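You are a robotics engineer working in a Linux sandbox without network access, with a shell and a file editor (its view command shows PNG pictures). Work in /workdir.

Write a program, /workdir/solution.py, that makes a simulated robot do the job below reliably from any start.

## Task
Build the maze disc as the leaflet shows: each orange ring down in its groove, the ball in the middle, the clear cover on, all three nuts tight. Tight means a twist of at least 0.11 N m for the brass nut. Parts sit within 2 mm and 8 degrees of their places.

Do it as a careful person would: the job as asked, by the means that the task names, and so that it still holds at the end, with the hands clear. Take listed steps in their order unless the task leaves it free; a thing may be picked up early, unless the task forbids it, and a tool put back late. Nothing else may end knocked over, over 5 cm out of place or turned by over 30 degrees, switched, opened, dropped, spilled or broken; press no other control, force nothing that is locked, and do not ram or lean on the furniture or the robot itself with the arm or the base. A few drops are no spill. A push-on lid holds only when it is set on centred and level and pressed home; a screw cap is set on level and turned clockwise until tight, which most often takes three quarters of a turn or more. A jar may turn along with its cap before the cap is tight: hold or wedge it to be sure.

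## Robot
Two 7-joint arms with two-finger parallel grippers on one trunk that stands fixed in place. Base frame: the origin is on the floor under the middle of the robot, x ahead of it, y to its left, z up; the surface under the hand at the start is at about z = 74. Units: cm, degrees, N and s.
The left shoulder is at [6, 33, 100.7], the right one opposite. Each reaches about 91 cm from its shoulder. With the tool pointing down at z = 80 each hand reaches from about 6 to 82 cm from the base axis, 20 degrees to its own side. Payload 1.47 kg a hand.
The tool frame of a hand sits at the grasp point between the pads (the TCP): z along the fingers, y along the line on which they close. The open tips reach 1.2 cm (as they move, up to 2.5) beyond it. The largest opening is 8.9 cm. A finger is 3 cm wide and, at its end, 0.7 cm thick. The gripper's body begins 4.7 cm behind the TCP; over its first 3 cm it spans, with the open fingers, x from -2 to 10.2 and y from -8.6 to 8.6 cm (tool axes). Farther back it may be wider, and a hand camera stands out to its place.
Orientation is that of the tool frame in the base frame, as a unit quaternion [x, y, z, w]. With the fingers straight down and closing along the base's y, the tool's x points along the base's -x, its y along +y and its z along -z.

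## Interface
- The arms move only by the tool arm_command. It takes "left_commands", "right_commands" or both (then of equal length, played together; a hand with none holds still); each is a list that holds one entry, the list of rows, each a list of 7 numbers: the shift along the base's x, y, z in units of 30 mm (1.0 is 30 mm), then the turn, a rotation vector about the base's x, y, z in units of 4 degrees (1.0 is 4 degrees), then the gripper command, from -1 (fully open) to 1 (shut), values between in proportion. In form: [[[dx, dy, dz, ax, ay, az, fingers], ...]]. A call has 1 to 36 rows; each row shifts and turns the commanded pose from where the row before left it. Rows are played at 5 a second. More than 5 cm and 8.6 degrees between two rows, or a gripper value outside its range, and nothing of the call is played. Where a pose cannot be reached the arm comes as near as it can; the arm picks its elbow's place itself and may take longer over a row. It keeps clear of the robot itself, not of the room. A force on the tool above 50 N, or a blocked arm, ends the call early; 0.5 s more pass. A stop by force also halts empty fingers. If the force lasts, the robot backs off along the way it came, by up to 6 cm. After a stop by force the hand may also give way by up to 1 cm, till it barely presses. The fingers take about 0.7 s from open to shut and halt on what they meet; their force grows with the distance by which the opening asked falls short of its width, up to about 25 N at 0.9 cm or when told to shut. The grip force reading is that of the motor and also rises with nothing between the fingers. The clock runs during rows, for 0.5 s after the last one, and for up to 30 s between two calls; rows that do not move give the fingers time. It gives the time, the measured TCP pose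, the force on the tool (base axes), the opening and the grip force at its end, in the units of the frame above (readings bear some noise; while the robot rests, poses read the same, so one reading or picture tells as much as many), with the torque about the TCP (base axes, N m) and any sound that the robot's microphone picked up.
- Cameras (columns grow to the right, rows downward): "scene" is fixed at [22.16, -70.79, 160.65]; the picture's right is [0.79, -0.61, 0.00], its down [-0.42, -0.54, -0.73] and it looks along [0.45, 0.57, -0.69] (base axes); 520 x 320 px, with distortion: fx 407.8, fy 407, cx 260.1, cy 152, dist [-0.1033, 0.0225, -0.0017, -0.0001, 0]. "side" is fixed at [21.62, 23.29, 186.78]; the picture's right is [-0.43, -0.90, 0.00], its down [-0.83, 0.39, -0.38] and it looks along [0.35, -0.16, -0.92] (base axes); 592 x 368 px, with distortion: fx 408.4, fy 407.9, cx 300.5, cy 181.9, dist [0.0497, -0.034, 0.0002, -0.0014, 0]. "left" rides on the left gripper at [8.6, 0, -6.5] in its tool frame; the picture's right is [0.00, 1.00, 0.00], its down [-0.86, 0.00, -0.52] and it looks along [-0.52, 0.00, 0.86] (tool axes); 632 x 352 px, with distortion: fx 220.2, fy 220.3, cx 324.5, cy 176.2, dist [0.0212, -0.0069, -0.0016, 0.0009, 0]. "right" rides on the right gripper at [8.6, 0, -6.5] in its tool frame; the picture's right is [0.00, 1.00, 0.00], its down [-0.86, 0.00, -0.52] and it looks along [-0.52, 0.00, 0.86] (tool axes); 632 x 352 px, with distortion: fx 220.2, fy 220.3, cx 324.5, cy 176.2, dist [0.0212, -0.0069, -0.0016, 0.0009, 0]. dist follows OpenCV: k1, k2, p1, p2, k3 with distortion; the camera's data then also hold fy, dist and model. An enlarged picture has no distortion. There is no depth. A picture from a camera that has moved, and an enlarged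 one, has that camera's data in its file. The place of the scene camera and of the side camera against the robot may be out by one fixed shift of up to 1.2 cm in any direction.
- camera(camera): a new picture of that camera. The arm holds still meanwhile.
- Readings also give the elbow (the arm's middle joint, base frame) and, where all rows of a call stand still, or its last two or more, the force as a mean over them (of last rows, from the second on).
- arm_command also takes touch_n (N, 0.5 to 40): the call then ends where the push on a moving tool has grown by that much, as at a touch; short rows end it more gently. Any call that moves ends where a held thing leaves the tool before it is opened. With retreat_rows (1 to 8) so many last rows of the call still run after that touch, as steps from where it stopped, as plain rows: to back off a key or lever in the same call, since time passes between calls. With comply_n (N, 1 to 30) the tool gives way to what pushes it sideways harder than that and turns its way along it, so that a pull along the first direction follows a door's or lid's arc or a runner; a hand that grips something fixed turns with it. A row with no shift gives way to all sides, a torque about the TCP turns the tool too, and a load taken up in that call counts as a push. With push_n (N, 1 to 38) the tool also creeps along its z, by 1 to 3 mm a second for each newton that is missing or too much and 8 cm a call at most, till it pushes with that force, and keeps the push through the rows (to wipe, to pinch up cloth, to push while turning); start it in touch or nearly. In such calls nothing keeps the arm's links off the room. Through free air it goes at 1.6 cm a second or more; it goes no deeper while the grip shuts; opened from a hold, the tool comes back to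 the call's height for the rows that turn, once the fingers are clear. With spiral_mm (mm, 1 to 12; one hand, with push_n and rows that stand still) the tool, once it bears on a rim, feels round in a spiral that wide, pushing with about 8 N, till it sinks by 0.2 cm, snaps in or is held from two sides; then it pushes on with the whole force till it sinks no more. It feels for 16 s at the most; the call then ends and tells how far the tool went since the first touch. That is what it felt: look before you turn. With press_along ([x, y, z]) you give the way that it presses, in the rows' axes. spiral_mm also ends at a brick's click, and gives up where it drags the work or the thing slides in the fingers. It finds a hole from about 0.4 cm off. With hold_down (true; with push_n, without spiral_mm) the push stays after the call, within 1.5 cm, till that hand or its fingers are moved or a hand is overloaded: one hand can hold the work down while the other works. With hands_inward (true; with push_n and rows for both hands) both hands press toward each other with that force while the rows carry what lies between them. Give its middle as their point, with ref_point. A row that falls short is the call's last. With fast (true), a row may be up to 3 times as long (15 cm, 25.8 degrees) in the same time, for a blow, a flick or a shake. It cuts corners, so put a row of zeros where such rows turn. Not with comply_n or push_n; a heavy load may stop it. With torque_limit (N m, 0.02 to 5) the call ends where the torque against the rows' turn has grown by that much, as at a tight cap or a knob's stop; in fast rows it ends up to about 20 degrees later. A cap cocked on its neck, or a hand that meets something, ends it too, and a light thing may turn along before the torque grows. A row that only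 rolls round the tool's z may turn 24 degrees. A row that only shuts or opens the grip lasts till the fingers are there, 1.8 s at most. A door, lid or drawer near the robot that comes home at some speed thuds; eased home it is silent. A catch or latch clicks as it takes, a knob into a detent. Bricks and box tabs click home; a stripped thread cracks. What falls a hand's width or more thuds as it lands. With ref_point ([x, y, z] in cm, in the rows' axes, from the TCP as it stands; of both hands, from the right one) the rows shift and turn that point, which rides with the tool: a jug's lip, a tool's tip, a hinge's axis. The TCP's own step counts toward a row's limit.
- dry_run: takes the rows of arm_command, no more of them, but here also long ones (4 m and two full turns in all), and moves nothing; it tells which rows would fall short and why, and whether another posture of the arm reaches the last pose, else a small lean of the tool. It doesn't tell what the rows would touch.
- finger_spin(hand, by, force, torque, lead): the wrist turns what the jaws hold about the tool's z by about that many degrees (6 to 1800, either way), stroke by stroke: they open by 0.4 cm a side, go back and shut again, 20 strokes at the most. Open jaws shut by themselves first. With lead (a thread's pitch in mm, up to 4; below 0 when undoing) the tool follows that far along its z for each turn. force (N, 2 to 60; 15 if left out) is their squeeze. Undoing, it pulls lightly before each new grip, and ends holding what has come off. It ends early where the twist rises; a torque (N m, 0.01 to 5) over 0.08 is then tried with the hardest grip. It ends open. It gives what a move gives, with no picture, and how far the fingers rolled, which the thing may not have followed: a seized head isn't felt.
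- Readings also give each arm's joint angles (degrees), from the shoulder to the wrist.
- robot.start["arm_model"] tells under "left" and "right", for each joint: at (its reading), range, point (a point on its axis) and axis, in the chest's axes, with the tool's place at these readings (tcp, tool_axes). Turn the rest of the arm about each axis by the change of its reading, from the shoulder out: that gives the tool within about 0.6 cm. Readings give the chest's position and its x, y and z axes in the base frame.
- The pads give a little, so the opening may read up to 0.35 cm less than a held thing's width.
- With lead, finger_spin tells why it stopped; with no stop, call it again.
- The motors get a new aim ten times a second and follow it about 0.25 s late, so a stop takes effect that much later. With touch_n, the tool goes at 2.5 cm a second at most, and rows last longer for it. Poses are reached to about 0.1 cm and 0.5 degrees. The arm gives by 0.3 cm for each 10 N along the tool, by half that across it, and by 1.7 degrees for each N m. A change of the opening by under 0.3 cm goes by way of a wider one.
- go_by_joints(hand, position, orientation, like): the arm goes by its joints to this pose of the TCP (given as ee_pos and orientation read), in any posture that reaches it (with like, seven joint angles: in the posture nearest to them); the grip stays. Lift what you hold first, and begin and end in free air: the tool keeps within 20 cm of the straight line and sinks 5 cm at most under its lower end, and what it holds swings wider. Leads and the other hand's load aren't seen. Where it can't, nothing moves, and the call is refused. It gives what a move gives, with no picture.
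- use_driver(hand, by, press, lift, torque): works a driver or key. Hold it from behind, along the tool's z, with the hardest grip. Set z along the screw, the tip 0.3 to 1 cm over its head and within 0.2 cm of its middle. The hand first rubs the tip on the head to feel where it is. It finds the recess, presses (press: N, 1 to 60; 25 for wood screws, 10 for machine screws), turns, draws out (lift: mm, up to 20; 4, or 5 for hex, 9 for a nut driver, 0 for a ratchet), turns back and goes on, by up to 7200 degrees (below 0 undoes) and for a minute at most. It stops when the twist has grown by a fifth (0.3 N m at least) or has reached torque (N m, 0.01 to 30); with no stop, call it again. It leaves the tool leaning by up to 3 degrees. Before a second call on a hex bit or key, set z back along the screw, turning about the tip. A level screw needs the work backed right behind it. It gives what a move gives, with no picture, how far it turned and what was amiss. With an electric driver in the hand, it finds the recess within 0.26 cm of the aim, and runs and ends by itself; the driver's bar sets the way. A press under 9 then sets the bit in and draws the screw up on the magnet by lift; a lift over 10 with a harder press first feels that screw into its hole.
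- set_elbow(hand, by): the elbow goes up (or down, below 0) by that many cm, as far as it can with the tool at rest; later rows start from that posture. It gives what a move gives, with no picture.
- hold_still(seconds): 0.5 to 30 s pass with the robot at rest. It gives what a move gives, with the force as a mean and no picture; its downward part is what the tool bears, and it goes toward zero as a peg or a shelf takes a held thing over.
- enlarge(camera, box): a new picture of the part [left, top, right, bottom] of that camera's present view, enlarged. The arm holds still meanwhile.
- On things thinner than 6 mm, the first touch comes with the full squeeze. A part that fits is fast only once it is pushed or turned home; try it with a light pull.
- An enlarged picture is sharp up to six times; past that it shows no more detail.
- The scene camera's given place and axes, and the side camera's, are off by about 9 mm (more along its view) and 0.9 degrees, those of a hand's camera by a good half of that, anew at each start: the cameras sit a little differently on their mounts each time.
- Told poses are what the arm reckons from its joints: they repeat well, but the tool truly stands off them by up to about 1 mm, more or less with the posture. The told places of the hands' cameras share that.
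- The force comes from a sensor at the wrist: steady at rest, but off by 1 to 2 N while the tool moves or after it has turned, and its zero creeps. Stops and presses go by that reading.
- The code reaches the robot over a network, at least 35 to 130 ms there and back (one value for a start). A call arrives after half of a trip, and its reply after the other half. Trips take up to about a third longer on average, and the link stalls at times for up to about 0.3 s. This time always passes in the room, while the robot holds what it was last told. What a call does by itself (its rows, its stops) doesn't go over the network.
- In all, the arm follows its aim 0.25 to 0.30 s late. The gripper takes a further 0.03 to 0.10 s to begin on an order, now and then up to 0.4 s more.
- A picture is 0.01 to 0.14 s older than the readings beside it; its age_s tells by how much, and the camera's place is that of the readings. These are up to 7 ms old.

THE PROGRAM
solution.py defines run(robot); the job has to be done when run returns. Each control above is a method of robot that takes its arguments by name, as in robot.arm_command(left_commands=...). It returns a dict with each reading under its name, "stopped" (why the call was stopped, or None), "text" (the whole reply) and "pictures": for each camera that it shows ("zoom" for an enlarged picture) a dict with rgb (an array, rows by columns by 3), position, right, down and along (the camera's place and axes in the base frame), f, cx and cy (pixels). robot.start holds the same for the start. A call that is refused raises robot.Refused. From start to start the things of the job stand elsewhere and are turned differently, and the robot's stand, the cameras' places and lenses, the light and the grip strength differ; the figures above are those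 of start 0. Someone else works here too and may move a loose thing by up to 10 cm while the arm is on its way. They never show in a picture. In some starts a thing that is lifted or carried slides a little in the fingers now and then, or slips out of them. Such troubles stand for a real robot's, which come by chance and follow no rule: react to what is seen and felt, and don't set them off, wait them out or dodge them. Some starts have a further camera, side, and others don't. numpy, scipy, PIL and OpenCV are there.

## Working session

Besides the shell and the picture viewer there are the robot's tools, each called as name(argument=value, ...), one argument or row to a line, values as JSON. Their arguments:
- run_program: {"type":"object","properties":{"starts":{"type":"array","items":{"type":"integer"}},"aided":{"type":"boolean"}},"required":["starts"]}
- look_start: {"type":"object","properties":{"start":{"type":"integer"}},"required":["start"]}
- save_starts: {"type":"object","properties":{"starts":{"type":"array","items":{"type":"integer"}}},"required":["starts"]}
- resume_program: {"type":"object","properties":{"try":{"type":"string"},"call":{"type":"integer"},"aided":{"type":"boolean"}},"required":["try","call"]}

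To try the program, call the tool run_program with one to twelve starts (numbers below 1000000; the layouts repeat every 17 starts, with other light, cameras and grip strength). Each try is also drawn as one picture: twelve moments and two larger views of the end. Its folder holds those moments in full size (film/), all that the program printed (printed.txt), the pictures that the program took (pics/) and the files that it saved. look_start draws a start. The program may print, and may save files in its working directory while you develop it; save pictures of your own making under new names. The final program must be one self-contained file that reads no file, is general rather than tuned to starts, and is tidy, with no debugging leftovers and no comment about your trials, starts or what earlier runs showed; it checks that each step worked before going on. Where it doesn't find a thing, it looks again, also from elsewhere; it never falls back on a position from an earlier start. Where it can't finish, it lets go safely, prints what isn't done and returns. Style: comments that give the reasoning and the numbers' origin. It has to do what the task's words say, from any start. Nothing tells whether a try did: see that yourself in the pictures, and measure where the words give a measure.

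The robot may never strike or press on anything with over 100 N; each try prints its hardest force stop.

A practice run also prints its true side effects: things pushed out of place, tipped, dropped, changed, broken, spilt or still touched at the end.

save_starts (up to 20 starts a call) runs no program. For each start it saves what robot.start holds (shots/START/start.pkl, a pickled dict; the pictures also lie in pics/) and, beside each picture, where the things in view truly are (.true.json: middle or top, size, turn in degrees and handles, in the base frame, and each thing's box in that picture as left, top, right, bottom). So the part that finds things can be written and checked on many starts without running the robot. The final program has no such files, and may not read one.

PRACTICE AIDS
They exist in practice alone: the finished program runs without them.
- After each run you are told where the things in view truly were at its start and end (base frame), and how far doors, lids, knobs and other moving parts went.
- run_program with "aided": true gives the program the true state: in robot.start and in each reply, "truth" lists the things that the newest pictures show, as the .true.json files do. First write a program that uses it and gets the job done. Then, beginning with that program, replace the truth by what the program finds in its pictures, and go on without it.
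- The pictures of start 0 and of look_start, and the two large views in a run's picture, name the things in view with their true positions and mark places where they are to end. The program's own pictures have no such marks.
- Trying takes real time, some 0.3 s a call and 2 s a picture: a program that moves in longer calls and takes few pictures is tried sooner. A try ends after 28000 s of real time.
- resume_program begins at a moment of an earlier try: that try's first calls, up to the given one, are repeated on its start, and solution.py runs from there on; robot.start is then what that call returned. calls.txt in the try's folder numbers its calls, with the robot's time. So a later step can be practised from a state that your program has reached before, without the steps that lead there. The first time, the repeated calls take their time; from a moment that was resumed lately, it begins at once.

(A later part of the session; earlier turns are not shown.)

```bash
cd /workdir; cat src/80_job.py
```

```text
# ------------------------------------------------------------------------------ the job
class Job(Hands):
    """The leaflet's steps, each followed by its check."""

    # ---- getting ready
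    def find_dish(self):
        """Its middle, to about 2 cm. If the arms hide it, they move aside, and then look along the table."""
        def views():
            yield from (View(picture) for picture in self.link.robot.start["pictures"].values())
            for arm in self.arms:
                self.park(arm)
            yield View(self.link.call("camera", camera="scene")["pictures"]["scene"])
            for y in (15, 40, -15, -40):
                point = np.array([58.0, y, TABLE_GUESS])
                arm = self.nearest_arm(point)
                self.travel(arm, arm.facing(point, 40, 25))
                yield arm.look()

        for view in views():
            centre, score = spot_dish(view, TABLE_GUESS + FLOOR_HEIGHT)
            print("  dish", centre, score)  #D
            if score > 0.7:
                return centre
        raise Hopeless("the dish is nowhere to be seen")

    def views_of_dish(self, arm, centre, stations):
        views = []
        arm.set_fingers(FULL_OPENING, wait=False)
        for winding, lean, distance in stations:
            pose = arm.facing(centre, distance, winding, lean)
            while arm.slack(pose) < 2:
                pose = pose.shifted(radial(bearing(arm.shoulder - centre)))
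            self.travel(arm, pose)
            views.append(arm.look_at(around(centre, RIM_RADII[1] + 1.5, RIM_HEIGHT)))
        return views

    def feel(self, point, reach):
        """The height of the surface within reach cm of point, felt with the builder's shut fingers, or None."""
        arm = self.builder
        above = point + (reach + fingertip(0)) * UP
        arm.set_fingers(0, wait=False)
        self.travel(arm, Pose.tool(above, arm.yaw_for(above, np.clip(arm.wound(), 30, 330))))
        return arm.pose.p[2] - fingertip(0) if arm.advance(2 * reach, newtons=3) else None

    def calibrate_builder(self, centre):
        """Returns the dish's pose as the builder's calibrated camera has it."""
        arm = self.builder
        # Four rolls tell the camera's shift from the dish's; two leans tell its height from its pitch.
        views = self.views_of_dish(arm, centre, ((25, 0, 21), (110, 0, 21), (200, 0, 21), (290, 0, 21),
                                                 (180, -20, 21), (25, 15, 22)))
        centre = np.r_[align_dish(views[0], centre).p[:2], centre[2]]
        # Halfway out, the shut fingers span the grooves.
        floor = self.feel(centre + 4.5 * radial(bearing(arm.shoulder - centre)), 3.0)
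        if floor is None:
            raise Hopeless("the dish's floor is not where it seems to be")
        centre[2] = floor
        arm.mount, dish, share = calibrate(views, Pose.level(centre), np.array([3, 3, 0.02, 30]))
        print("  calibrated", arm.side, arm.mount, dish.p, dish.yaw, share)  #D
        if share < 0.7:
            raise Hopeless("the dish's grooves cannot be made out")
        return dish

    def prepare(self):
        """Calibrate both hand cameras on the empty dish, and find the parts."""
        dish = Pose.level(self.find_dish())
        for arm in self.arms:
            arm.raise_elbow()
        # The farthest stud is only just within reach, so the exact place decides which arm builds.
        for _ in self.arms:
            if self.builder is not self.nearest_arm(dish.p):
                self.builder = self.nearest_arm(dish.p)
                dish = self.calibrate_builder(dish.p)
        self.bench.set_dish(dish)
        helper = next(arm for arm in self.arms if arm is not self.builder)
        views = self.views_of_dish(helper, dish.p, ((25, 8, 26), (60, 8, 26), (110, 0, 26)))
        helper.mount = calibrate(views, dish, np.array([0.05, 0.05, 0.05, 0.1]))[0]
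        print("  calibrated", helper.side, helper.mount)  #D
        self.survey()
        print("  survey", [(part.name, None if part.missing else part.pose.p) for part in self.bench.parts], self.link.readings["clock"])  #D
        print("  leaflets", np.array(self.bench.leaflets).round().tolist())  #D

    # ---- what all steps share
    def present(self, part, height):
        """Hold the part that high over its seat, knowing how it sits in the fingers.

        It is measured over the plain table, since one orange ring cannot be told from another
        behind it. Over the dish a look confirms that it has not slid since.
        Returns that look and the seat in the dish's frame.
        """
        arm, bench = self.builder, self.bench
        load, plain = arm.load, arm.pose
        for attempt in range(4):
            if attempt:     # each time with something else behind it
                self.travel(arm, plain.shifted(attempt * (2 * UP + 3 * radial(bearing(arm.shoulder - plain.p)))))
            held = part.gauge(arm, load.held, bench.rings_beside(part))
            if held is None:
                continue
            off = load.grip.hand @ held
            print("    gauge", off.p * 10, turn_vector(off.R))  #D
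            if apart(off.p, (0, 0)) > part.leeway[0] or off.tilt > part.leeway[1]:
                raise Trouble(f"the {part.name} has slid in the fingers")
            load.held = held
            cost, seat = self.seat_for(part, held.inverse(), load.grip.width)
            if not np.isfinite(cost):
                raise Trouble(f"the {part.name} cannot be put in as it is held")
            self.travel(arm, seat.shifted(height * UP) @ held.inverse())
            view = arm.look_at(part.outline(arm.pose @ held, 0.5), part.outline(seat, 2.0))
            pose = part.confirm(view.without(bench.rings_beside(part)), view.tool @ held)
            if pose:
                load.held = view.tool.inverse() @ pose
                return view, bench.dish.inverse() @ seat
        raise Trouble(f"it is unclear how the {part.name} sits in the fingers")

    def lower(self, seat, drop):
        """Line the load up drop cm over its seat, and lower it till it touches."""
        arm = self.builder
        hand = seat @ arm.load.held.inverse()
        arm.settle(hand.shifted(drop * UP), within=0.05)
        arm.advance(drop + 0.5, newtons=3, step=0.1)
        print("    touch", hand.error_to(arm.pose) * [10, 10, 10, 1, 1, 1], arm.reading("ft_force"))  #D

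    def wiggle(self, radius, twist):
        """Press lightly, and move the load twice round a circle, twisting it to and fro, till it finds its way in."""
        arm, phase = self.builder, np.arange(0.0, 721.0, 40.0)
        path = np.c_[radius * radial(phase), np.zeros((len(phase), 2)), twist * np.sin(np.radians(1.5 * phase))]
        why = arm.play(np.diff(path, axis=0, prepend=0, append=0), push_n=5,
                       ref_point=(arm.load_pose.p - arm.pose.p).tolist())
        print("    circle", radius, why, (arm.load_pose.p - self.bench.dish.p) * 10, arm.reading("ft_force"))  #D
        if why:
            raise Trouble(f"the {arm.load.part.name} could not be pressed in ({why})")

    def release(self, opening):
        """A hand that still pressed would spring down by 2 mm as it opens. A stop by touch eases it."""
        arm = self.builder
        arm.advance(0.5, newtons=1.5, step=0.1)
        arm.go(arm.pose.backed(0.12))
        self.let_go(arm, opening)

    # ---- the steps
    def fit_ring(self, ring):
        arm, bench = self.builder, self.bench
        # 2.4 cm up, its foot clears the rings that are in.
        view, seat = self.present(ring, 2.4)
        # The dish has a little play on its plate. Seen beside the ring, the arm's own error drops out too.
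        view = view.without([(ring, view.tool @ arm.load.held), *bench.rings_beside(ring)])
        dish, share = fit_pose(DISH.edges, [view], bench.dish, np.array([0.1, 0.1, 0.01, 0.01, 0.01, 0.3]), (0.2, 0.1))
        print("    dish", bench.dish.error_to(dish) * [10, 10, 10, 1, 1, 1], share)  #D
        if share > 0.6:
            bench.dish = Pose.level([*dish.p[:2], bench.dish.p[2]], dish.yaw)
        seat = bench.dish @ seat
        self.lower(seat, GROOVE_DEPTH + 0.2)
        for radius in (0.05, 0.1, 0.15, 0.2):
            self.wiggle(radius, np.degrees(radius / ring.radius))
            if arm.load_pose.p[2] < seat.p[2] + GROOVE_DEPTH / 3:
                break
        # The hand's height is good to a millimetre or so. In doubt, the look that follows decides.
        if arm.load_pose.p[2] > seat.p[2] + 2 * GROOVE_DEPTH / 3:
            raise Trouble(f"the {ring.name} does not drop into its groove")
        self.release(arm.load.grip.narrow)
        ring.pose, ring.fitted = seat, True
        self.check_rings()

    def check_rings(self):
        """Look at every ring that is in, since a finger may have lifted a neighbour.

        Two looks from opposite sides tell a ring's height: out of its groove it stands 3 mm higher.
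        """
        arm, bench = self.builder, self.bench
        views = {ring: [] for ring in bench.rings if ring.fitted}
        arm.set_fingers(FULL_OPENING, wait=False)
        for winding in sorted((30, 200), key=lambda winding: abs(winding - arm.wound())):
            self.travel(arm, arm.facing(bench.dish.p, 20, winding, -8))
            for ring in views:
                views[ring].append(arm.look_at(ring.outline(ring.pose, 1.0)).without(bench.rings_beside(ring)))
        for ring in views:
            seat = bench.dish @ ring.seats[0]
            # The two postures of the arm may disagree by a millimetre.
            pose, share = fit_pose(ring.upper_edges, views[ring], seat, FREE, (0.16, 0.16, 0.12, 0.12), within=0.1)
            off = seat.inverse() @ pose
            highest = off(around(np.zeros(3), ring.radius))[:, 2].max()
            print("    check", ring.name, off.p * 10, turn_vector(off.R), round(highest * 10, 2), round(share, 2))  #D
            ring.fitted = share > 0.6 and highest < GROOVE_DEPTH / 2 and apart(off.p, (0, 0)) < 0.2
            ring.pose = seat if ring.fitted else pose
            if not ring.fitted:
                print(f"The {ring.name} is not down in its groove.")

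    def middle(self, view):
        """The pocket's middle, by the smallest ring as this view has it, so that the arm's own error drops out."""
        ring = self.bench.rings[-1]
        pose, share = fit_pose(ring.upper_edges, [view], ring.pose, ON_TABLE / 20, (0.16, 0.16, 0.12, 0.08))
        print("    middle", (pose.p - ring.pose.p) * 10, share)  #D
        return (pose if share > 0.6 else ring.pose).p + (GROOVE_DEPTH - POCKET_DEPTH) * UP

    def drop_ball(self, ball):
        """The fingers do not fit inside the smallest ring, so the ball falls the last 1.6 cm."""
        arm, bench = self.builder, self.bench
        view, seat = self.present(ball, 2.0)
        seat = bench.dish @ seat
        over = self.middle(view) - BALL_DRIFT * arm.pose.R[:, 0]
        arm.settle(Pose(over, seat.R).at_height(seat.p[2]) @ arm.load.held.inverse(), within=0.05)
        self.let_go(arm, 2.0)
        self.look_down(arm, bench.dish.p, 19)
        view = arm.look_at(bench.rings[-1].outline(bench.dish, 0.5))
        aim = Pose.level(self.middle(view))
        pose = ball.measure(view, aim)
        print("    ball", pose and (pose.p - aim.p) * 10)  #D
        ball.pose, ball.missing = pose or aim, pose is None
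        # The rest of the 2 mm asked for is for its creep while the nuts go on.
        if ball.missing or apart(pose.p, aim.p) > 0.12:
            raise Trouble("the ball is not in the middle")
        ball.fitted = True

    def free_ball(self):
        """One step toward getting a stray ball out: rings leave, from the middle outward, till it can be gripped."""
        bench = self.bench
        rings = [ring for ring in bench.rings if bench.in_dish(ring.pose.p)]
        part = rings[-1] if rings and not self.straight_way(bench.ball, bench.ball.pose) else bench.ball
        part.fitted = False
        self.fetch(part)
        self.put_back(self.builder)

    def set_cover(self, cover):
        """A look tells whether it is down. The hand's height does not: the knob may have slid in the fingers."""
        arm, bench = self.builder, self.bench
        above_studs = STUD_TOP - RIM_HEIGHT + 0.3
        seat = bench.dish @ self.present(cover, above_studs + 1.5)[1]
        self.lower(seat, above_studs)
        for radius in (0.0, 0.1, 0.2, 0.3):
            if radius:
                self.wiggle(radius, np.degrees(radius / STUD_RADIUS))
            if cover.lies_at(arm.look(), seat):
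                break
        else:
            raise Trouble("the cover does not drop over the studs")
        self.release(arm.load.grip.opening)
        cover.pose = seat
        if not cover.lies_at(arm.look(), seat):
            raise Trouble("the cover does not lie flat on the dish")
        cover.fitted = True

    def start_nut(self, nut):
        """Set the nut on its stud, and return its seat. Spinning a nut may have turned the dish on its plate."""
        arm, bench = self.builder, self.bench
        for height in (3.0, 4.0, 5.0):
            view, seat = self.present(nut, height)
            tip = find_stud(view, bench.dish(nut.stud))
            if tip is not None and abs(apart(tip, bench.dish.p) - STUD_RADIUS) < 0.3:
                break
        else:
            raise Trouble(f"the stud for {nut.name} cannot be made out")
        bench.dish = Pose.level(bench.dish.p, bearing(tip - bench.dish.p) - bearing(nut.stud))
        seat = (bench.dish @ seat).shifted(tip - bench.dish(nut.stud))
        self.lower(seat.at_height(tip[2] - NUT_LEAD_IN), NUT_LEAD_IN + 0.3)
        # On the stud's end it would stand 5 mm higher, and beside the stud 5 mm lower.
        if arm.load_pose.p[2] > tip[2] - NUT_LEAD_IN + 0.1:
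            arm.play(np.zeros((3, 6)), push_n=6, spiral_mm=2)
            print("    spiral", (arm.load_pose.p - tip) * 10)  #D
        if abs(arm.load_pose.p[2] - tip[2] + NUT_LEAD_IN) > 0.25:
            raise Trouble(f"{nut.name} does not go onto its stud")
        return seat

    def spin(self, by, torque):
        """Spin the nut between the builder's fingers, clockwise by that much. Returns why that ended early, if so."""
        arm = self.builder
        reply = self.link.call("finger_spin", hand=arm.side, by=by, lead=STUD_PITCH_MM * float(np.sign(by)),
                               torque=torque)
        print("    spin", reply["stopped"], reply.get("fingers rolled"), arm.pose.p, arm.opening, reply.get("sound"))  #D
        return reply["stopped"] or ""

    def run_down(self, seat, grip):
        """Turn the nut nearly home: 15 strokes of 140 degrees, of the six turns that the stud has thread for.

        The ball lies loose and creeps when the dish is jolted. So each stroke is lined up on the stud anew,
        and the grip is a light one, which would also slip on a jammed nut.
        """
        arm, point = self.builder, (seat @ grip.hand).p

        def hand(winding, rise=0.0):
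            return Pose.tool(point + rise * UP, arm.yaw_for(point, winding))

        middle = min(range(100, 261, 20), key=lambda middle: max(
            self.strain(arm, hand(middle + roll), grip.opening) for roll in range(-70, 71, 35)))
        lead = STUD_PITCH_MM / 10 * 140 / 360
        for left in range(15, 0, -1):
            arm.ease_grip(grip.width, shut=False)
            arm.settle(hand(middle + 70 * arm.sign, left * lead), within=0.06)
            arm.ease_grip(grip.width, shut=True)
            arm.go(hand(middle - 70 * arm.sign, (left - 1) * lead))
        arm.ease_grip(grip.width, shut=False)
        print("    ran down", middle, arm.pose.p)  #D
        return hand(middle)

    def tighten(self, hand, grip):
        """Return the twist that the nut has taken. The calls suffice for one that only now catches the thread."""
        arm, twist = self.builder, 0.0
        for _ in range(8):
            arm.settle(hand, within=0.06)
            why = self.spin(360, TWIST_AIM)
            arm.set_fingers(grip.opening, wait=False)
            slip = re.search(r"slip, at about ([\d.]+) N m", why)
            twist = max(twist, float(slip[1]) if slip else TWIST_AIM * ("torque asked" in why))
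            if twist >= (TWIST_NEEDED + TWIST_AIM) / 2 or (why and not slip):
                break
        return twist

    def screw_on(self, nut):
        arm, bench = self.builder, self.bench
        seat = self.start_nut(nut)
        grip, arm.load, nut.pose = arm.load.grip, None, seat
        twist = self.tighten(self.run_down(seat, grip), grip)
        arm.go(bench.over(arm.pose), step=1.0)
        top = self.feel(seat.p + NUT_HEIGHT * UP, 1.0)
        print("    nut check", top and (top - seat.p[2] - NUT_HEIGHT) * 10, twist)  #D
        if top is None or top < bench.dish(nut.stud)[2] + 0.3:
            nut.missing = True
            raise Trouble(f"{nut.name} is not on its stud")
        # Felt heights are good to half a millimetre, and one turn less would leave it 0.8 mm higher.
        if twist < TWIST_NEEDED or top > seat.p[2] + NUT_HEIGHT + 0.12:
            self.unscrew(nut, seat.at_height(top - NUT_HEIGHT), grip)
            raise Trouble(f"{nut.name} did not come tight on the cover")
        nut.fitted = True

    def unscrew(self, nut, pose, grip):
        """Take off a nut that has jammed or has not caught the thread, and end holding it."""
        arm = self.builder
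        arm.set_fingers(grip.opening, wait=False)
        self.travel(arm, (pose @ grip.hand).backed(1.5))
        arm.settle(pose @ grip.hand, within=0.05)
        # A call undoes two and a half turns. It may take more twist than the nut was given.
        why = next(filter(None, (self.spin(-1800, 2.5 * TWIST_AIM) for _ in range(4))), "")
        arm.fingers = 1.0
        if not grip.fits(arm.opening):
            arm.set_fingers(grip.opening)
            raise Hopeless(f"{nut.name} neither comes tight nor comes off ({why})")
        arm.load = Load(nut, grip, grip.hand.inverse())

    def ball_offset(self):
        """How far the covered ball is off the middle, from three looks that agree to 0.3 mm, or None."""
        arm, bench, sightings = self.builder, self.bench, []
        ring = bench.rings[-1]
        arm.set_fingers(FULL_OPENING, wait=False)
        for winding in (30, 90, 330, 300, 60, 120):
            # Leaning by 11 degrees, the camera looks through the slit under the knob at the ball's middle.
            self.travel(arm, arm.facing(bench.dish(0.4 * UP), 17, winding, 11))
            view = arm.look_at(ring.outline(ring.pose, 0.3))
            pose, share = fit_pose(ring.top_edges, [view], bench.dish @ ring.seats[0], ON_TABLE / 10,
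                                   (0.16, 0.16, 0.16, 0.12, 0.08))
            print("      covered ring", winding, (pose.p - bench.dish.p) * 10, share)  #D
            if share > 0.6 and (sighting := bench.ball.sideways(view, pose)):
                for pair in itertools.combinations(sightings, 2):
                    sides, offsets = map(np.array, zip(sighting, *pair))
                    off = np.linalg.lstsq(sides, offsets, rcond=None)[0]
                    print("    ball offset", off * 10, (sides @ off - offsets) * 10)  #D
                    if abs(sides @ off - offsets).max() < 0.03:
                        return np.r_[off, 0.0]
                sightings.append(sighting)
        return None

    def jog_dish(self, way, cycles=1):
        """Move the dish that way under the ball, by its knob and within the millimetre of play that it has.

        A loose ball goes along with a slow move, and stays behind in a quick one by 5/7 of its length.
        """
        arm, bench = self.builder, self.bench
        cover = bench.dish @ bench.cover.seats[0]
        # Closing across the way, the fingers' own jolt doesn't count.
        grip = min(bench.cover.grips(0), key=lambda grip: 3 * abs((cover @ grip.hand).R[:, 1] @ way)
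                   + self.strain(arm, cover @ grip.hand, grip.opening, bench.cover))
        arm.set_fingers(grip.width + 0.75, wait=False)
        self.travel(arm, (cover @ grip.hand).backed(1.5))
        arm.settle(cover @ grip.hand, within=0.06)
        arm.ease_grip(grip.width, shut=True)
        # 1.2 mm to each side makes up for the arm's scatter, and presses on the plate with 8 N at most.
        lengths = [-0.012] * 10 + [0.0] * 2 + [0.24] + [0.0] * 3 + [-0.012] * 10
        for _ in range(cycles):
            arm.play(np.outer(lengths, np.r_[way, 0, 0, 0]))
        print("    jogged", arm.opening, arm.reading("ft_force"), arm.pose.error_to(cover @ grip.hand)[:3] * 10)  #D
        arm.ease_grip(grip.width, shut=False)
        arm.go(bench.over(arm.pose), step=1.0)

    def build(self):
        """Always do the first step that is not done, anew after a slip, a missed grip or a failed check."""
        bench = self.bench
        self.prepare()
        steps = {Ring: self.fit_ring, Ball: self.drop_ball, Cover: self.set_cover, Nut: self.screw_on}
        attempts = dict.fromkeys(bench.parts, 0)
        while part := next((part for part in bench.parts if not part.fitted), None):
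            attempts[part] += 1
            if attempts[part] > 12:
                raise Hopeless(f"the {part.name} could not be fitted in twelve attempts")
            try:
                self.recover()
                if part.missing:
                    self.search(part)
                if not (bench.ball.fitted or bench.ball.missing) and bench.in_dish(bench.ball.pose.p):
                    self.free_ball()
                    continue
                self.fetch(part)
                steps[type(part)](part)
                print(f"FITTED {part.name} t={self.link.readings['clock']}")  #D
            except (Trouble, ValueError) as trouble:      # the latter is a fit to a picture that shows too little
                print(f"Trying again: {trouble}.")

    def leave(self):
        """Set down whatever is still held, and take both hands away."""
        for action in (self.recover, *(functools.partial(self.park, arm) for arm in self.arms)):
            with contextlib.suppress(Trouble):
                action()


def run(robot):
    job = Job(robot)
    try:
        job.build()
    except (Trouble, Hopeless, ValueError) as reason:
        print(f"Stopped: {reason}.")
    job.leave()
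    undone = [part.name for part in job.bench.parts if not part.fitted]
    print(f"Not fitted: {', '.join(undone)}." if undone else "The maze disc is built and its nuts are tight.")
```

```bash
cd /workdir; grep -E 'OFF|JOG' runs/047_start99/log.txt | tail -8 | cut -c1-150; cat src/40_arm.py
```

```text
JOG -153 along -0.06 across 0.02
OFF [-0.52 -0.29] [('largest ', [60.6, 22.0]), ('steel ba', [60.5, 22.0])]
JOG -151 along 0.00 across 0.00
OFF [-0.52 -0.29] [('largest ', [60.6, 22.0]), ('steel ba', [60.5, 22.0])]
JOG 225 along 0.07 across 0.00
OFF [-0.47 -0.24] [('largest ', [60.6, 22.0]), ('steel ba', [60.5, 22.0])]
JOG -153 along 0.00 across -0.00
OFF [-0.47 -0.24] [('largest ', [60.6, 22.0]), ('steel ba', [60.5, 22.0])]
# --------------------------------------------------------------------------------- arms
class Link:
    """The connection to the robot; it keeps the newest readings."""

    def __init__(self, robot):
        self.robot, self.readings = robot, robot.start

    def call(self, control, **arguments):
        try:
            reply = getattr(self.robot, control)(**arguments)
        except self.robot.Refused as refusal:
            raise Trouble(f"{control} was refused: {refusal}") from refusal
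        if "left_ee_pos" in reply:
            self.readings = reply
        return reply


class Arm:
    """One arm with its gripper and camera.

    Every move counts from the measured pose, so repeating it takes out the servo's error.
    """

    def __init__(self, link, side):
        self.link, self.side = link, side
        self.sign = 1 if side == "left" else -1
        start = link.robot.start
        self.shoulder = (np.array(start["chest position"])
                         + np.array(start["arm_model"][side]["point"][0]) @ np.array(start["chest axes"]))
        self.lens = View(start["pictures"][side])
        self.mount = np.zeros(6)
        self.places = []          # the camera's told place in the tool frame, from each picture
        self.fingers = -1.0       # the gripper command
        self.load = None

    def reading(self, name):
        return self.link.readings[f"{self.side}_{name}"]

    @property
    def pose(self):
        return Pose(np.array(self.reading("ee_pos")),
                    Rotation.from_quat(self.reading("orientation")).as_matrix())

    @property
    def opening(self):
        return self.reading("finger_gap")

    @property
    def load_pose(self):
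        return self.pose @ self.load.held

    # ---- what it can reach
    def slack(self, pose):
        """How many cm the arm could stretch beyond this pose."""
        axis = pose.R[:, 2]
        out = pose.p - WRIST_BACK * axis - self.shoulder
        aside = out - (out @ axis) * axis
        return ARM_STRETCH - np.linalg.norm(out - WRIST_ASIDE * aside / np.linalg.norm(aside))

    def yaw_for(self, point, winding):
        return bearing(point - self.shoulder) + self.sign * winding

    def winding(self, pose):
        """The wrist's roll, 0 to 360, from the camera facing the shoulder. Its stops lie at both ends."""
        return self.sign * (bearing(-upright(pose.R)[:, 0]) - bearing(pose.p - self.shoulder)) % 360

    def wound(self):
        """The present winding. Near the stops only the last joint tells which end it is at."""
        last_joint = self.reading("joint angles")[6] + 180
        return last_joint + wrap(self.winding(self.pose) - last_joint)

    def facing(self, point, distance, winding, lean=0.0):
        """The tool pose that puts point on the camera's axis, that far from the lens."""
        pose = Pose.tool(point, self.yaw_for(point, winding), lean)
        return pose.shifted(-pose.R @ (CAMERA_AT + distance * CAMERA_AXES[:, 2]))

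    # ---- moving
    def path(self, start, wound, target, step):
        """Poses from start to target, step cm and 8 degrees apart at most (a row allows 8.6).

        The wrist rolls the way that stays off its stops. The line bends around the shoulder,
        where the arm would have to fold so far that its elbow swings over.
        """
        leans = [turn_vector(upright(pose.R).T @ pose.R) for pose in (start, target)]
        roll, length = self.winding(target) - wound, np.linalg.norm(target.p - start.p)
        nearest = min(48, apart(start.p, self.shoulder), apart(target.p, self.shoulder))
        degrees = abs(roll) + np.linalg.norm(leans[1] - leans[0]) + 1.2 * np.degrees(length / nearest)
        count, poses = int(np.ceil(max(length / step, degrees / 8, 1))), []
        for share in np.arange(1, count + 1) / count:
            p = start.p + share * (target.p - start.p)
            p = p + max(nearest - apart(p, self.shoulder), 0) * radial(bearing(p - self.shoulder))
            down = Pose.tool(p, self.yaw_for(p, wound + share * roll))
            poses.append(Pose(p, down.R @ turn(leans[0] + share * (leans[1] - leans[0]))))
        return poses

    def play(self, steps, **options):
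        """Play steps of six numbers, in cm and degrees. Returns why they ended early, or None."""
        rows = [[*map(float, np.divide(step, [3, 3, 3, 4, 4, 4])), self.fingers] for step in steps]
        for first in range(0, len(rows), 36):
            reply = self.link.call("arm_command", **{f"{self.side}_commands": [rows[first:first + 36]]}, **options)
            why = reply["stopped"] or next((f"{key}: {reply[key]}" for key in reply if "out of reach" in key), None)
            if why:
                return why
        return None

    def go(self, *targets, step=3.0):
        """Move through the targets. The arm follows 0.3 s late, so it rests for two rows at each."""
        poses, wound = [self.pose], self.wound()
        for target in targets:
            if target is targets[-1] or np.linalg.norm(poses[-1].error_to(target)) > 0.3:
                poses += self.path(poses[-1], wound, target, step) + [target] * 2
                wound = self.winding(target)
        why = self.play([before.error_to(after) for before, after in zip(poses, poses[1:-1])])
        if why or np.linalg.norm(self.pose.p - targets[-1].p) > 1.0:
            raise Trouble(f"the {self.side} hand did not get to its aim ({why})")

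    def settle(self, target, within=0.1):
        """Go to target, anew if need be: each move scatters by about 0.6 mm and 0.3 degrees."""
        errors = []  #D
        for _ in range(8):
            self.go(target, step=1.0)
            error = self.pose.error_to(target)
            errors.append(f"{10*np.linalg.norm(error[:3]):.2f}/{np.linalg.norm(error[3:]):.2f}")  #D
            if np.linalg.norm(error[:3]) < within and np.linalg.norm(error[3:]) < max(6 * within, 0.4):
                break
        print("      settle", *errors)  #D

    def advance(self, depth, newtons, step=0.2):
        """Creep along the fingers by depth, or till something pushes back. True if something did."""
        count = int(np.ceil(depth / step))
        why = self.play([[*depth / count * self.pose.R[:, 2], 0, 0, 0]] * count, touch_n=newtons)
        if why and "as much as was asked" not in why:
            raise Trouble(f"the {self.side} hand was stopped ({why})")
        return why is not None

    def set_fingers(self, opening, wait=True):
        """Without waiting, they move during the next rows."""
        self.fingers = float(np.clip(1 - 2 * opening / FULL_OPENING, -1, 1))
        if wait:
            self.play(np.zeros((3, 6)))

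    def ease_grip(self, width, shut):
        """Close by steps to a light grip of 8 N on something of that width, or open likewise, so as not to jolt it."""
        for margin in (0.4, 0.05, -0.3) if shut else (0.05, 0.4, 0.75):
            self.set_fingers(width + margin, wait=False)
            self.play(np.zeros((1, 6)))

    def raise_elbow(self):
        """Bring the elbow back over the line from shoulder to hand, where all joints have room."""
        pose = self.pose
        like = [-self.sign * bearing(pose.p - self.shoulder), 20, 0, 100, 0, 70, self.wound() - 180]
        with contextlib.suppress(Trouble):      # refused: the arm can go on as it is
            self.link.call("go_by_joints", hand=self.side, position=pose.p.tolist(),
                           orientation=self.reading("orientation"), like=[float(angle) for angle in like])

    # ---- seeing
    def view(self, picture):
        """The mean over all pictures takes out the readings' rounding and the arm's last settling (0.3 mm)."""
        self.places.append(self.pose.inverse()(picture["position"]))
        return View(picture, self.mount, self.opening, np.mean(self.places, axis=0))

    def look(self):
        return self.view(self.link.call("camera", camera=self.side)["pictures"][self.side])

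    def look_at(self, *points):
        """A picture enlarged (six times at most: more shows no more) to just hold these points."""
        self.lens.told = self.pose @ Pose(CAMERA_AT, CAMERA_AXES)
        self.lens.set_mount(self.mount)
        size = np.array([self.lens.width, self.lens.height])
        uv = np.clip(self.lens.project(np.vstack(points)), 0, size)
        share = max(((uv.max(axis=0) - uv.min(axis=0)) / size).max(), 1 / 6)
        if share > 0.9:
            return self.look()
        half = share * size / 2
        middle = np.clip((uv.max(axis=0) + uv.min(axis=0)) / 2, half, size - half)
        box = [int(round(side)) for side in (*middle - half, *middle + half)]
        return self.view(self.link.call("enlarge", camera=self.side, box=box)["pictures"]["zoom"])
```

```bash
cd /workdir; cat src/10_head.py; grep -n "class Cover" -A75 src/35_parts.py; grep -n "class Ball" -A75 src/35_parts.py; cat dev/rs.py
```

```text
"""Build the green maze disc: four rings, the ball, the cover and three nuts.

Units are cm, degrees and N, in the robot's base frame unless a name says otherwise.

The arm whose shoulder is nearer the dish builds. Either arm first moves a part that the
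builder cannot take from straight above to a free place where it can. The rings have only
0.3 mm of play, so the hand cameras are calibrated on the dish, and each part is measured
in the fingers, in one picture with the dish, just before it goes in.
"""
import contextlib
import copy
import dataclasses
import functools
import itertools
import re

import cv2
import numpy as np
from scipy import ndimage
from scipy.optimize import least_squares
from scipy.spatial.transform import Rotation

# ---------------------------------------------------------------------------- the kit
# Sizes were measured in enlarged pictures of the parts. The dish's frame has its origin in
# the middle of its floor and its x toward the stud that the innermost bridge faces.
FLOOR_HEIGHT = 1.5        # of the dish's floor over the table
RIM_HEIGHT = 1.5          # of the rim over that floor
RIM_RADII = (9.0, 10.0)
FIXTURE_RADIUS = 11.4     # the grey plate that the dish is clamped to
GROOVE_DEPTH = 0.3
GROOVE_WIDTH = 0.465
STUD_RADIUS = 9.5         # of the circle that the three studs stand on
STUD_ANGLES = (0.0, 120.0, 240.0)
STUD_TOP = 2.8            # over the floor
STUD_TIP = 0.15           # the radius of its flat end, inside the chamfer
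STUD_PITCH_MM = 0.8       # the studs are 5 mm thick: M5
RING_HEIGHT = 1.8
RING_WALL = 0.4
RING_SPACING = 1.9
FIN_LENGTH, FIN_WIDTH = 1.3, 0.3
BALL_RADIUS = 0.6
POCKET_DEPTH = 0.2        # of the flat place for the ball, under the floor
BALL_DRIFT = 0.04         # it lands that much nearer the hand's camera than it is let go
COVER_RADII, COVER_THICKNESS = (9.85, 10.14), 0.3       # the radii of its opaque edge
HOLE_RADIUS = 0.32
KNOB_RADIUS, KNOB_TOP = 1.1, 1.9
NUT_RADIUS, NUT_HEIGHT = 1.0, 1.5
NUT_FACE, NUT_BORE = 0.92, 0.29                         # radii on its flat top
NUT_COLLAR = 0.56         # both the radius and the height of the collar under its knurl
NUT_LEAD_IN = 0.52        # how far it sinks over a stud before its thread begins
TWIST_NEEDED = 0.11       # N m, from the task
TWIST_AIM = 0.17          # half as much again, since the wrist's reading is rough

LEAFLET_RUN = 0.72        # a leaflet leans back by 19 cm over its height of 26.5

# -------------------------------------------------------------------------- the robot
TABLE_GUESS = 74.0        # from the robot's description; felt before it is relied on
DOWN = np.diag([-1.0, 1.0, -1.0])              # the tool pointing down at yaw 0
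CAMERA_AT = np.array([8.6, 0.0, -6.5])         # the hand camera in the tool frame, to 3 mm
CAMERA_AXES = np.array([[0.0, -0.8562, -0.5166], [1.0, 0.0, 0.0], [0.0, -0.5166, 0.8562]])
CAMERA_SLANT = 31.1       # degrees between its view and the fingers
ARM_STRETCH = 64.9        # shoulder to wrist with a straight elbow, from arm_model
WRIST_BACK, WRIST_ASIDE = 24.7, 7.6            # the wrist's middle from the TCP, likewise
FULL_OPENING = 8.9
FINGER_END, FINGER_TAPER = 0.7, 0.5            # a fingertip's thickness, and its growth per cm
UP = np.array([0.0, 0.0, 1.0])


class Trouble(Exception):
    """An attempt at a step has failed; another may work."""


class Hopeless(Exception):
    """A step cannot be done."""


# ----------------------------------------------------------------------------- geometry
def turn(vector):
    """The rotation matrix of a rotation vector in degrees."""
    return Rotation.from_rotvec(vector, degrees=True).as_matrix()


def turn_vector(matrix):
    return Rotation.from_matrix(matrix).as_rotvec(degrees=True)


def wrap(angle, period=360.0):
    return (angle + period / 2) % period - period / 2


def radial(angle):
    """Level unit vectors at these bearings."""
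    a = np.radians(angle)
    return np.stack([np.cos(a), np.sin(a), np.zeros_like(a)], axis=-1)


def bearing(vector):
    return np.degrees(np.arctan2(vector[..., 1], vector[..., 0]))


def apart(a, b):
    """The level distance between points."""
    return np.linalg.norm(np.asarray(a)[..., :2] - np.asarray(b)[..., :2], axis=-1)


def swing(a, b):
    """The rotation vector of the shortest turn from direction a to direction b."""
    axis = np.cross(a, b)
    sine = np.linalg.norm(axis)
    return axis / max(sine, 1e-9) * np.degrees(np.arctan2(sine, np.dot(a, b)))


def upright(axes):
    """A tool's axes, swung so that it points straight down."""
    return turn(swing(axes[:, 2], -UP)) @ axes


@dataclasses.dataclass
class Pose:
    p: np.ndarray
    R: np.ndarray

    @staticmethod
    def level(p, yaw=0.0):
        return Pose(np.array(p, float), turn(yaw * UP))

    @staticmethod
    def tool(p, yaw, lean=0.0):
        """A tool that points down, then leans about its closing line (away from its camera)."""
        return Pose(np.array(p, float), turn(yaw * UP) @ turn([0.0, -lean, 0.0]) @ DOWN)

    def __matmul__(self, other):
        return Pose(self.p + self.R @ other.p, self.R @ other.R)

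    def __call__(self, points):
        return np.asarray(points, float) @ self.R.T + self.p

    def inverse(self):
        return Pose(-self.R.T @ self.p, self.R.T)

    def shifted(self, by):
        return Pose(self.p + by, self.R)

    def nudged(self, six):
        """Shifted by six[:3] and turned about its own origin by six[3:], in base axes."""
        return Pose(self.p + six[:3], turn(six[3:]) @ self.R)

    def error_to(self, other):
        """The six numbers that nudge this pose into the other."""
        return np.r_[other.p - self.p, turn_vector(other.R @ self.R.T)]

    def backed(self, distance):
        """A tool, drawn back along its fingers."""
        return self.shifted(-distance * self.R[:, 2])

    def at_height(self, z):
        return self.shifted((z - self.p[2]) * UP)

    @property
    def yaw(self):
        return bearing(turn(swing(self.R[:, 2], UP)) @ self.R[:, 0])

    @property
    def tilt(self):
        return np.degrees(np.arctan2(np.hypot(*self.R[:2, 2]), self.R[2, 2]))

    @property
    def toppled(self):
        return self.tilt > 45


203:class Cover(Part):
204-    """The clear cover. Once its faint holes have been found, its x runs through one of them."""
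205-    name, extent, height = "cover", COVER_RADII[1], KNOB_TOP
206-    seats = [Pose.level(RIM_HEIGHT * UP, angle) for angle in STUD_ANGLES]
207-    solids = [(0, 0, 0, extent, COVER_THICKNESS), (0, 0, 0, KNOB_RADIUS, KNOB_TOP)]
208-    perches = (RIM_HEIGHT,)
209-
210-    def grips(self, lean):
211-        return [grip_at(1.2 * UP, 0.55, yaw, lean, 4.2, 2 * KNOB_RADIUS, ground=COVER_THICKNESS)
212-                for yaw in range(0, 360, 15)]
213-
214-    def edges(self, view, pose, reach):
215-        """Both sides of the opaque edge, which is bluer than the table and than the clear middle."""
216-        eye = pose.inverse()(view.pose.p)
217-        inner, outer = (arc(radius, COVER_THICKNESS, spacing=0.4) for radius in COVER_RADII)
218-        # Where the camera is beyond the edge, its outline is the lower corner.
219-        outer[0][outer[1] @ eye > COVER_RADII[1], 2] = 0.0
220-        points, bluer = np.vstack([inner[0], outer[0]]), np.vstack([inner[1], -outer[1]])
221-        uv, normals = across(view, pose, points, np.cross(UP, bluer))
222-        normals *= np.sign(((view.project(pose(points + 0.01 * bluer)) - uv) * normals).sum(axis=1))[:, None]
223-        return find_edges(view, 300 * view.tint(2, 0), pose, points, uv, normals, reach, least=2.0)
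224-
225-    def knob_score(self, view, grid, step):
226-        """How much darker than its surroundings a disc of the knob's size is, 0 to 1."""
227-        light = view.sample(view.brightness(), grid, 255.0)
228-        return 1 - blur(light, band(0, 0.9, step)) / (blur(light, band(2.2, 3.0, step)) + 1)
229-
230-    def spot(self, view, grid, step):
231-        """A disc that hazes the table blue, around a dark knob. It lies about 1 cm up, on its rest."""
232-        haze = np.clip(view.sample(view.tint(2, 0), grid + UP, 0.0), 0, 0.05) * ~view.hides(grid + UP) / 0.05
233-        disc = blur(haze, band(2.5, 9.5, step)) - blur(haze, band(11, 13, step))
234-        knob = self.knob_score(view, grid + 2 * UP, step) * (disc > 0.3) * ~view.hides(grid + 2 * UP)
235-        return [Pose.level(grid[index] + UP) for index in peaks(knob * disc, 0.1, 8 / step, 2)]
236-
237-    def spot_on_dish(self, view, grid, step):
238-        knob = self.knob_score(view, grid + 1.1 * UP, step) * ~view.hides(grid + 1.1 * UP)
239-        return [Pose.level(grid[index]) for index in peaks(knob, 0.2, 4 / step)]
240-
241-    def measure(self, view, near):
242-        """Its pose but for the turn. It may hang off its rest or lie on a stud: up to 3 cm higher, and tilted."""
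243-        grid = level_grid(near.p, 5.5, 0.1, near.p[2] + 1.1)
244-        knob, darkness = best_of(self.knob_score(view, grid, 0.1), grid,
245-                                 (apart(grid, near.p) < 2.5) & ~view.hides(grid))
246-        starts = [Pose(view.on_plane(view.project(knob), knob[2] + rise)[0] - 1.1 * UP, near.R)
247-                  for rise in (0.0, 1.5, 3.0)]
248-        pose, share = max((fit_pose(self.edges, [view], start, 1.5 * FREE * NO_YAW, (1.2, 0.8, 0.4, 0.2, 0.1))
249-                           for start in starts), key=lambda fit: fit[1])
250-        print("      cover", darkness, share, pose.p, pose.tilt)  #D
251-        return pose if darkness > 0.2 and share > 0.5 else None
252-
253-    def measure_aloft(self, view, near):
254-        pose, share = fit_pose(self.edges, [view], near, FREE * NO_YAW, (1.2, 0.6, 0.3, 0.15, 0.1))
255-        print("      cover aloft share", share)  #D
256-        return pose if share > 0.6 else None
257-
258-    def lies_at(self, view, seat):
259-        """Whether it lies flat there. On a single stud it would stand 6 mm higher and tilt by 4 degrees."""
260-        pose, share = fit_pose(self.edges, [view], seat, FREE * NO_YAW, (0.6, 0.3, 0.15, 0.1))
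261-        print("    cover check", seat.error_to(pose) * [10, 10, 10, 1, 1, 1], share)  #D
262-        return share > 0.35 and np.linalg.norm(pose.p - seat.p) < 0.25 and pose.tilt < 1.2
263-
264-    def hole_scores(self, view, pose, angles):
265-        """How well a hole's upper and lower edge match at each of these angles, 0 to 1."""
266-        step, middle = 0.03, (angles[0] + angles[-1]) / 2
267-        stretch = pose @ Pose.level(STUD_RADIUS * radial(middle), middle)
268-        places = stretch.inverse()(pose(STUD_RADIUS * radial(angles)))[:, :2]
269-        half = np.round((abs(places).max(axis=0) + 0.7) / step)
270-        score = sum(circle_score(view, stretch(level_grid((0, 0), half * step, step, z)), step, HOLE_RADIUS,
271-                                 masked=False)
272-                    for z in (0.0, COVER_THICKNESS)) / 2
273-        # The pose may be off by a millimetre toward the middle or away from it, and by half that along the rim.
274-        score = ndimage.maximum_filter(score, (9, 3))
275-        return pick(score, (places / step + half)[:, ::-1])
276-
277-    def gauge(self, arm, held, rings):
278-        """The turn is found too. To each side of the fingers the camera sees a third of the rim, and so one hole."""
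13:class Ball(Part):
14-    name, extent, height = "ball", BALL_RADIUS, 2 * BALL_RADIUS
15-    # Where it is let go: the fingertips, 0.25 cm over its foot, just clear the smallest ring.
16-    seats = [Pose.level((RIM_HEIGHT - 0.05) * UP, yaw) for yaw in range(0, 360, 30)]
17-    leeway = (0.2, 180.0)
18-    solids = [(0, 0, 0, BALL_RADIUS, height)]
19-
20-    def grips(self, lean):
21-        return [grip_at(BALL_RADIUS * UP, 0.35, yaw, lean, 2.6, 2 * BALL_RADIUS) for yaw in range(0, 360, 15)]
22-
23-    def spot_on_dish(self, view, grid, step):
24-        score = circle_score(view, grid + BALL_RADIUS * UP, step, BALL_RADIUS)
25-        return [Pose.level(grid[index]) for index in peaks(score, 0.3, 2 / step, 3)]
26-
27-    def sight(self, view, near, within):
28-        """The ball's middle, shifted across the line of sight to where its outline is, and how well that shows."""
29-        facing, step = view.facing(near(BALL_RADIUS * UP)), 0.02 + within / 200
30-        flat = level_grid((0, 0), within + 1, step, 0.0)
31-        return best_of(circle_score(view, facing(flat), step, BALL_RADIUS), facing(flat), apart(flat, (0, 0)) < within)
32-
33-    def glint(self, view, middle):
34-        """How far its brightest small spot outshines what is around: over 100 on steel, under 50 on plastic."""
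35-        flat = level_grid((0, 0), 1.0, 0.04, 0.0)
36-        light = cv2.GaussianBlur(view.sample(view.brightness(), view.facing(middle)(flat), 0.0), (0, 0), 1)
37-        spots = cv2.morphologyEx(light, cv2.MORPH_TOPHAT, cv2.getStructuringElement(cv2.MORPH_ELLIPSE, (15, 15)))
38-        return spots[apart(flat, (0, 0)) < 0.45].max()
39-
40-    def measure(self, view, near):
41-        middle, share = self.sight(view, near, 2.0)
42-        middle = view.on_plane(view.project(middle), near.p[2] + BALL_RADIUS)[0]
43-        print("      ball share", share, self.glint(view, middle))  #D
44-        return Pose(middle - BALL_RADIUS * UP, near.R) if share > 0.42 and self.glint(view, middle) > 80 else None
45-
46-    def measure_aloft(self, view, near):
47-        """The pads hide its sides, so less of its outline shows. How far off it is doesn't show at all."""
48-        middle, share = self.sight(view, near, 0.8)
49-        print("      ball aloft share", share)  #D
50-        return near.shifted(middle - near(BALL_RADIUS * UP)) if share > 0.25 else None
51-
52-    def sideways(self, view, ring):
53-        """Under the cover: the level direction across the line of sight, and how far that way it is off, or None.
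54-
55-        Only a slit between the knob and the smallest ring (at that pose) shows it. There it mirrors the ring,
56-        and is redder than the floor behind it by 0.05, but for the outer 0.3 mm.
57-        """
58-        middle = ring((GROOVE_DEPTH - POCKET_DEPTH + BALL_RADIUS) * UP)
59-        toward = view.facing(middle).R[:, 2]
60-        side, flat = radial(bearing(toward) + 90), level_grid((0, 0), (1.1, 0.45), 0.01, 0.0)
61-        points = Pose(middle, np.c_[side, np.cross(toward, side), toward])(flat)
62-
63-        def radius_at(height):
64-            """How far from the middle each line of sight passes, at that height over the ring's foot."""
65-            return apart(points + toward * (ring.p[2] + height - points[..., 2:]) / toward[2], middle)
66-
67-        slit = ((radius_at(RING_HEIGHT) < RINGS[-1].inner - 0.07)
68-                & (radius_at(RING_HEIGHT + COVER_THICKNESS) > KNOB_RADIUS + 0.1))
69-        red, flat = view.sample(view.tint(0, 1), points, 0.0)[slit], flat[slit]
70-
71-        def steps(offset):
72-            """How much redder it is inside the outline than outside, at the left and at the right."""
73-            out = apart(flat, (offset, 0)) - (BALL_RADIUS - 0.03)
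74-            return [red[half & (abs(out + 0.06) < 0.06)].mean() - red[half & (abs(out - 0.06) < 0.06)].mean()
75-                    for half in (flat[:, 0] < offset, flat[:, 0] > offset)]
76-
77-        offset = max(np.arange(-0.35, 0.351, 0.01), key=lambda offset: sum(steps(offset)))
78-        print("      sideways", side[:2], round(offset * 10, 1), np.array(steps(offset)) * 100)  #D
79-        return (side[:2], offset) if min(steps(offset)) > 0.015 else None
80-
81-    def confirm(self, view, pose):
82-        seen = self.measure_aloft(view, pose)
83-        print("    confirm", seen and (seen.p - pose.p) * 10)  #D
84-        return pose.shifted((seen.p - pose.p) / 2) if seen and np.linalg.norm(seen.p - pose.p) < 0.17 else None
85-
86-
87-class Nut(Part):
88-    extent, height = NUT_RADIUS, NUT_HEIGHT
"""rs.py RUN CLOCK [stub.py]: solution.py that goes on from that moment of an earlier try. Prints the call number."""
import sys,base64,subprocess
from h import *
run,t=sys.argv[1],float(sys.argv[2]); r=Run(run)
i=max(i for i,(n,k,x) in enumerate(r.R) if 'left_ee_pos' in x and x['clock']<=t+.05)
st=dict(r.R[0][2]); st['pictures']={k:{**p,'rgb':np.zeros(p['rgb'].shape,np.uint8)} for k,p in st['pictures'].items()}
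F=[n for n,x in r.fitted().items() if x<=t+.05]
poses={}
for name,p,yaw in re.findall(r'identify (.*?) \[.*?\] \(array\(\[([^\]]*)\]\), np.float64\(([^)]*)\)',r.log.split('  survey')[0]):
    poses[name]=(np.array(p.split(','),float),float(yaw))
for name,p in re.findall(r"\('(nut \d|ball)', array\(\[([^\]]*)\]",re.search(r'  survey.*',r.log)[0]): poses[name]=(np.array(p.split(','),float),0.)
homes={}
for name,tt,p,yaw in re.findall(r'take (.*?) (?:left|right) at .* t=(\S+)\n(?:      .*\n)*    look \(array\(\[([^\]]*)\]\), np.float64\(([^)]*)\)',r.log):
    p=np.array(p.split(','),float)
    if float(tt)<t and name in F and apart(p,r.dish.p)>11: poses[name]=(p,float(yaw))
leaf=eval(re.search(r'leaflets (.*)',r.log)[1].replace('inf','np.inf'))
builder=re.findall(r'calibrated (\w+) \[[^\]]*\] \[',r.log)[-1]
import zlib
S=base64.b64encode(zlib.compress(pickle.dumps(dict(start=st,mount=r.mount,dish=(r.dish.p,r.dish.yaw),F=F,poses=poses,leaf=leaf,builder=builder)))).decode()
open('state.py','w').write(f'''
import base64 as _b64, zlib as _z, pickle as _p
_S=_p.loads(_z.decompress(_b64.b64decode("{S}")))
_init=Hands.__init__
def _new(self, robot):
    now=robot.hold_still(seconds=0.5)
    robot.start={{**_S['start'], **{{k:v for k,v in now.items() if k!='pictures'}}}}
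    _init(self, robot)
    b=self.bench; b.set_dish(Pose.level(*_S['dish'])); b.leaflets=[tuple(l) for l in _S['leaf']]
    for a in self.arms:
        a.mount=_S['mount'][a.side]
        if a.side==_S['builder']: self.builder=a
    for p in b.parts:
        if p.name in _S['poses']: p.pose=p.home=Pose.level(*_S['poses'][p.name]); p.missing=False
        if p.name in _S['F']: p.fitted=True; p.missing=False; p.pose=b.dish@p.seats[0]
Hands.__init__=_new
Job.prepare=lambda self: self.survey() if globals().get('SURVEY') else None
'''+''.join(open('/workdir/'+f).read() for f in sys.argv[3:]))
subprocess.run('./mk.sh dev/state.py',shell=True,cwd='/workdir')
print('resume',run,'call',i,'fitted',F)
```

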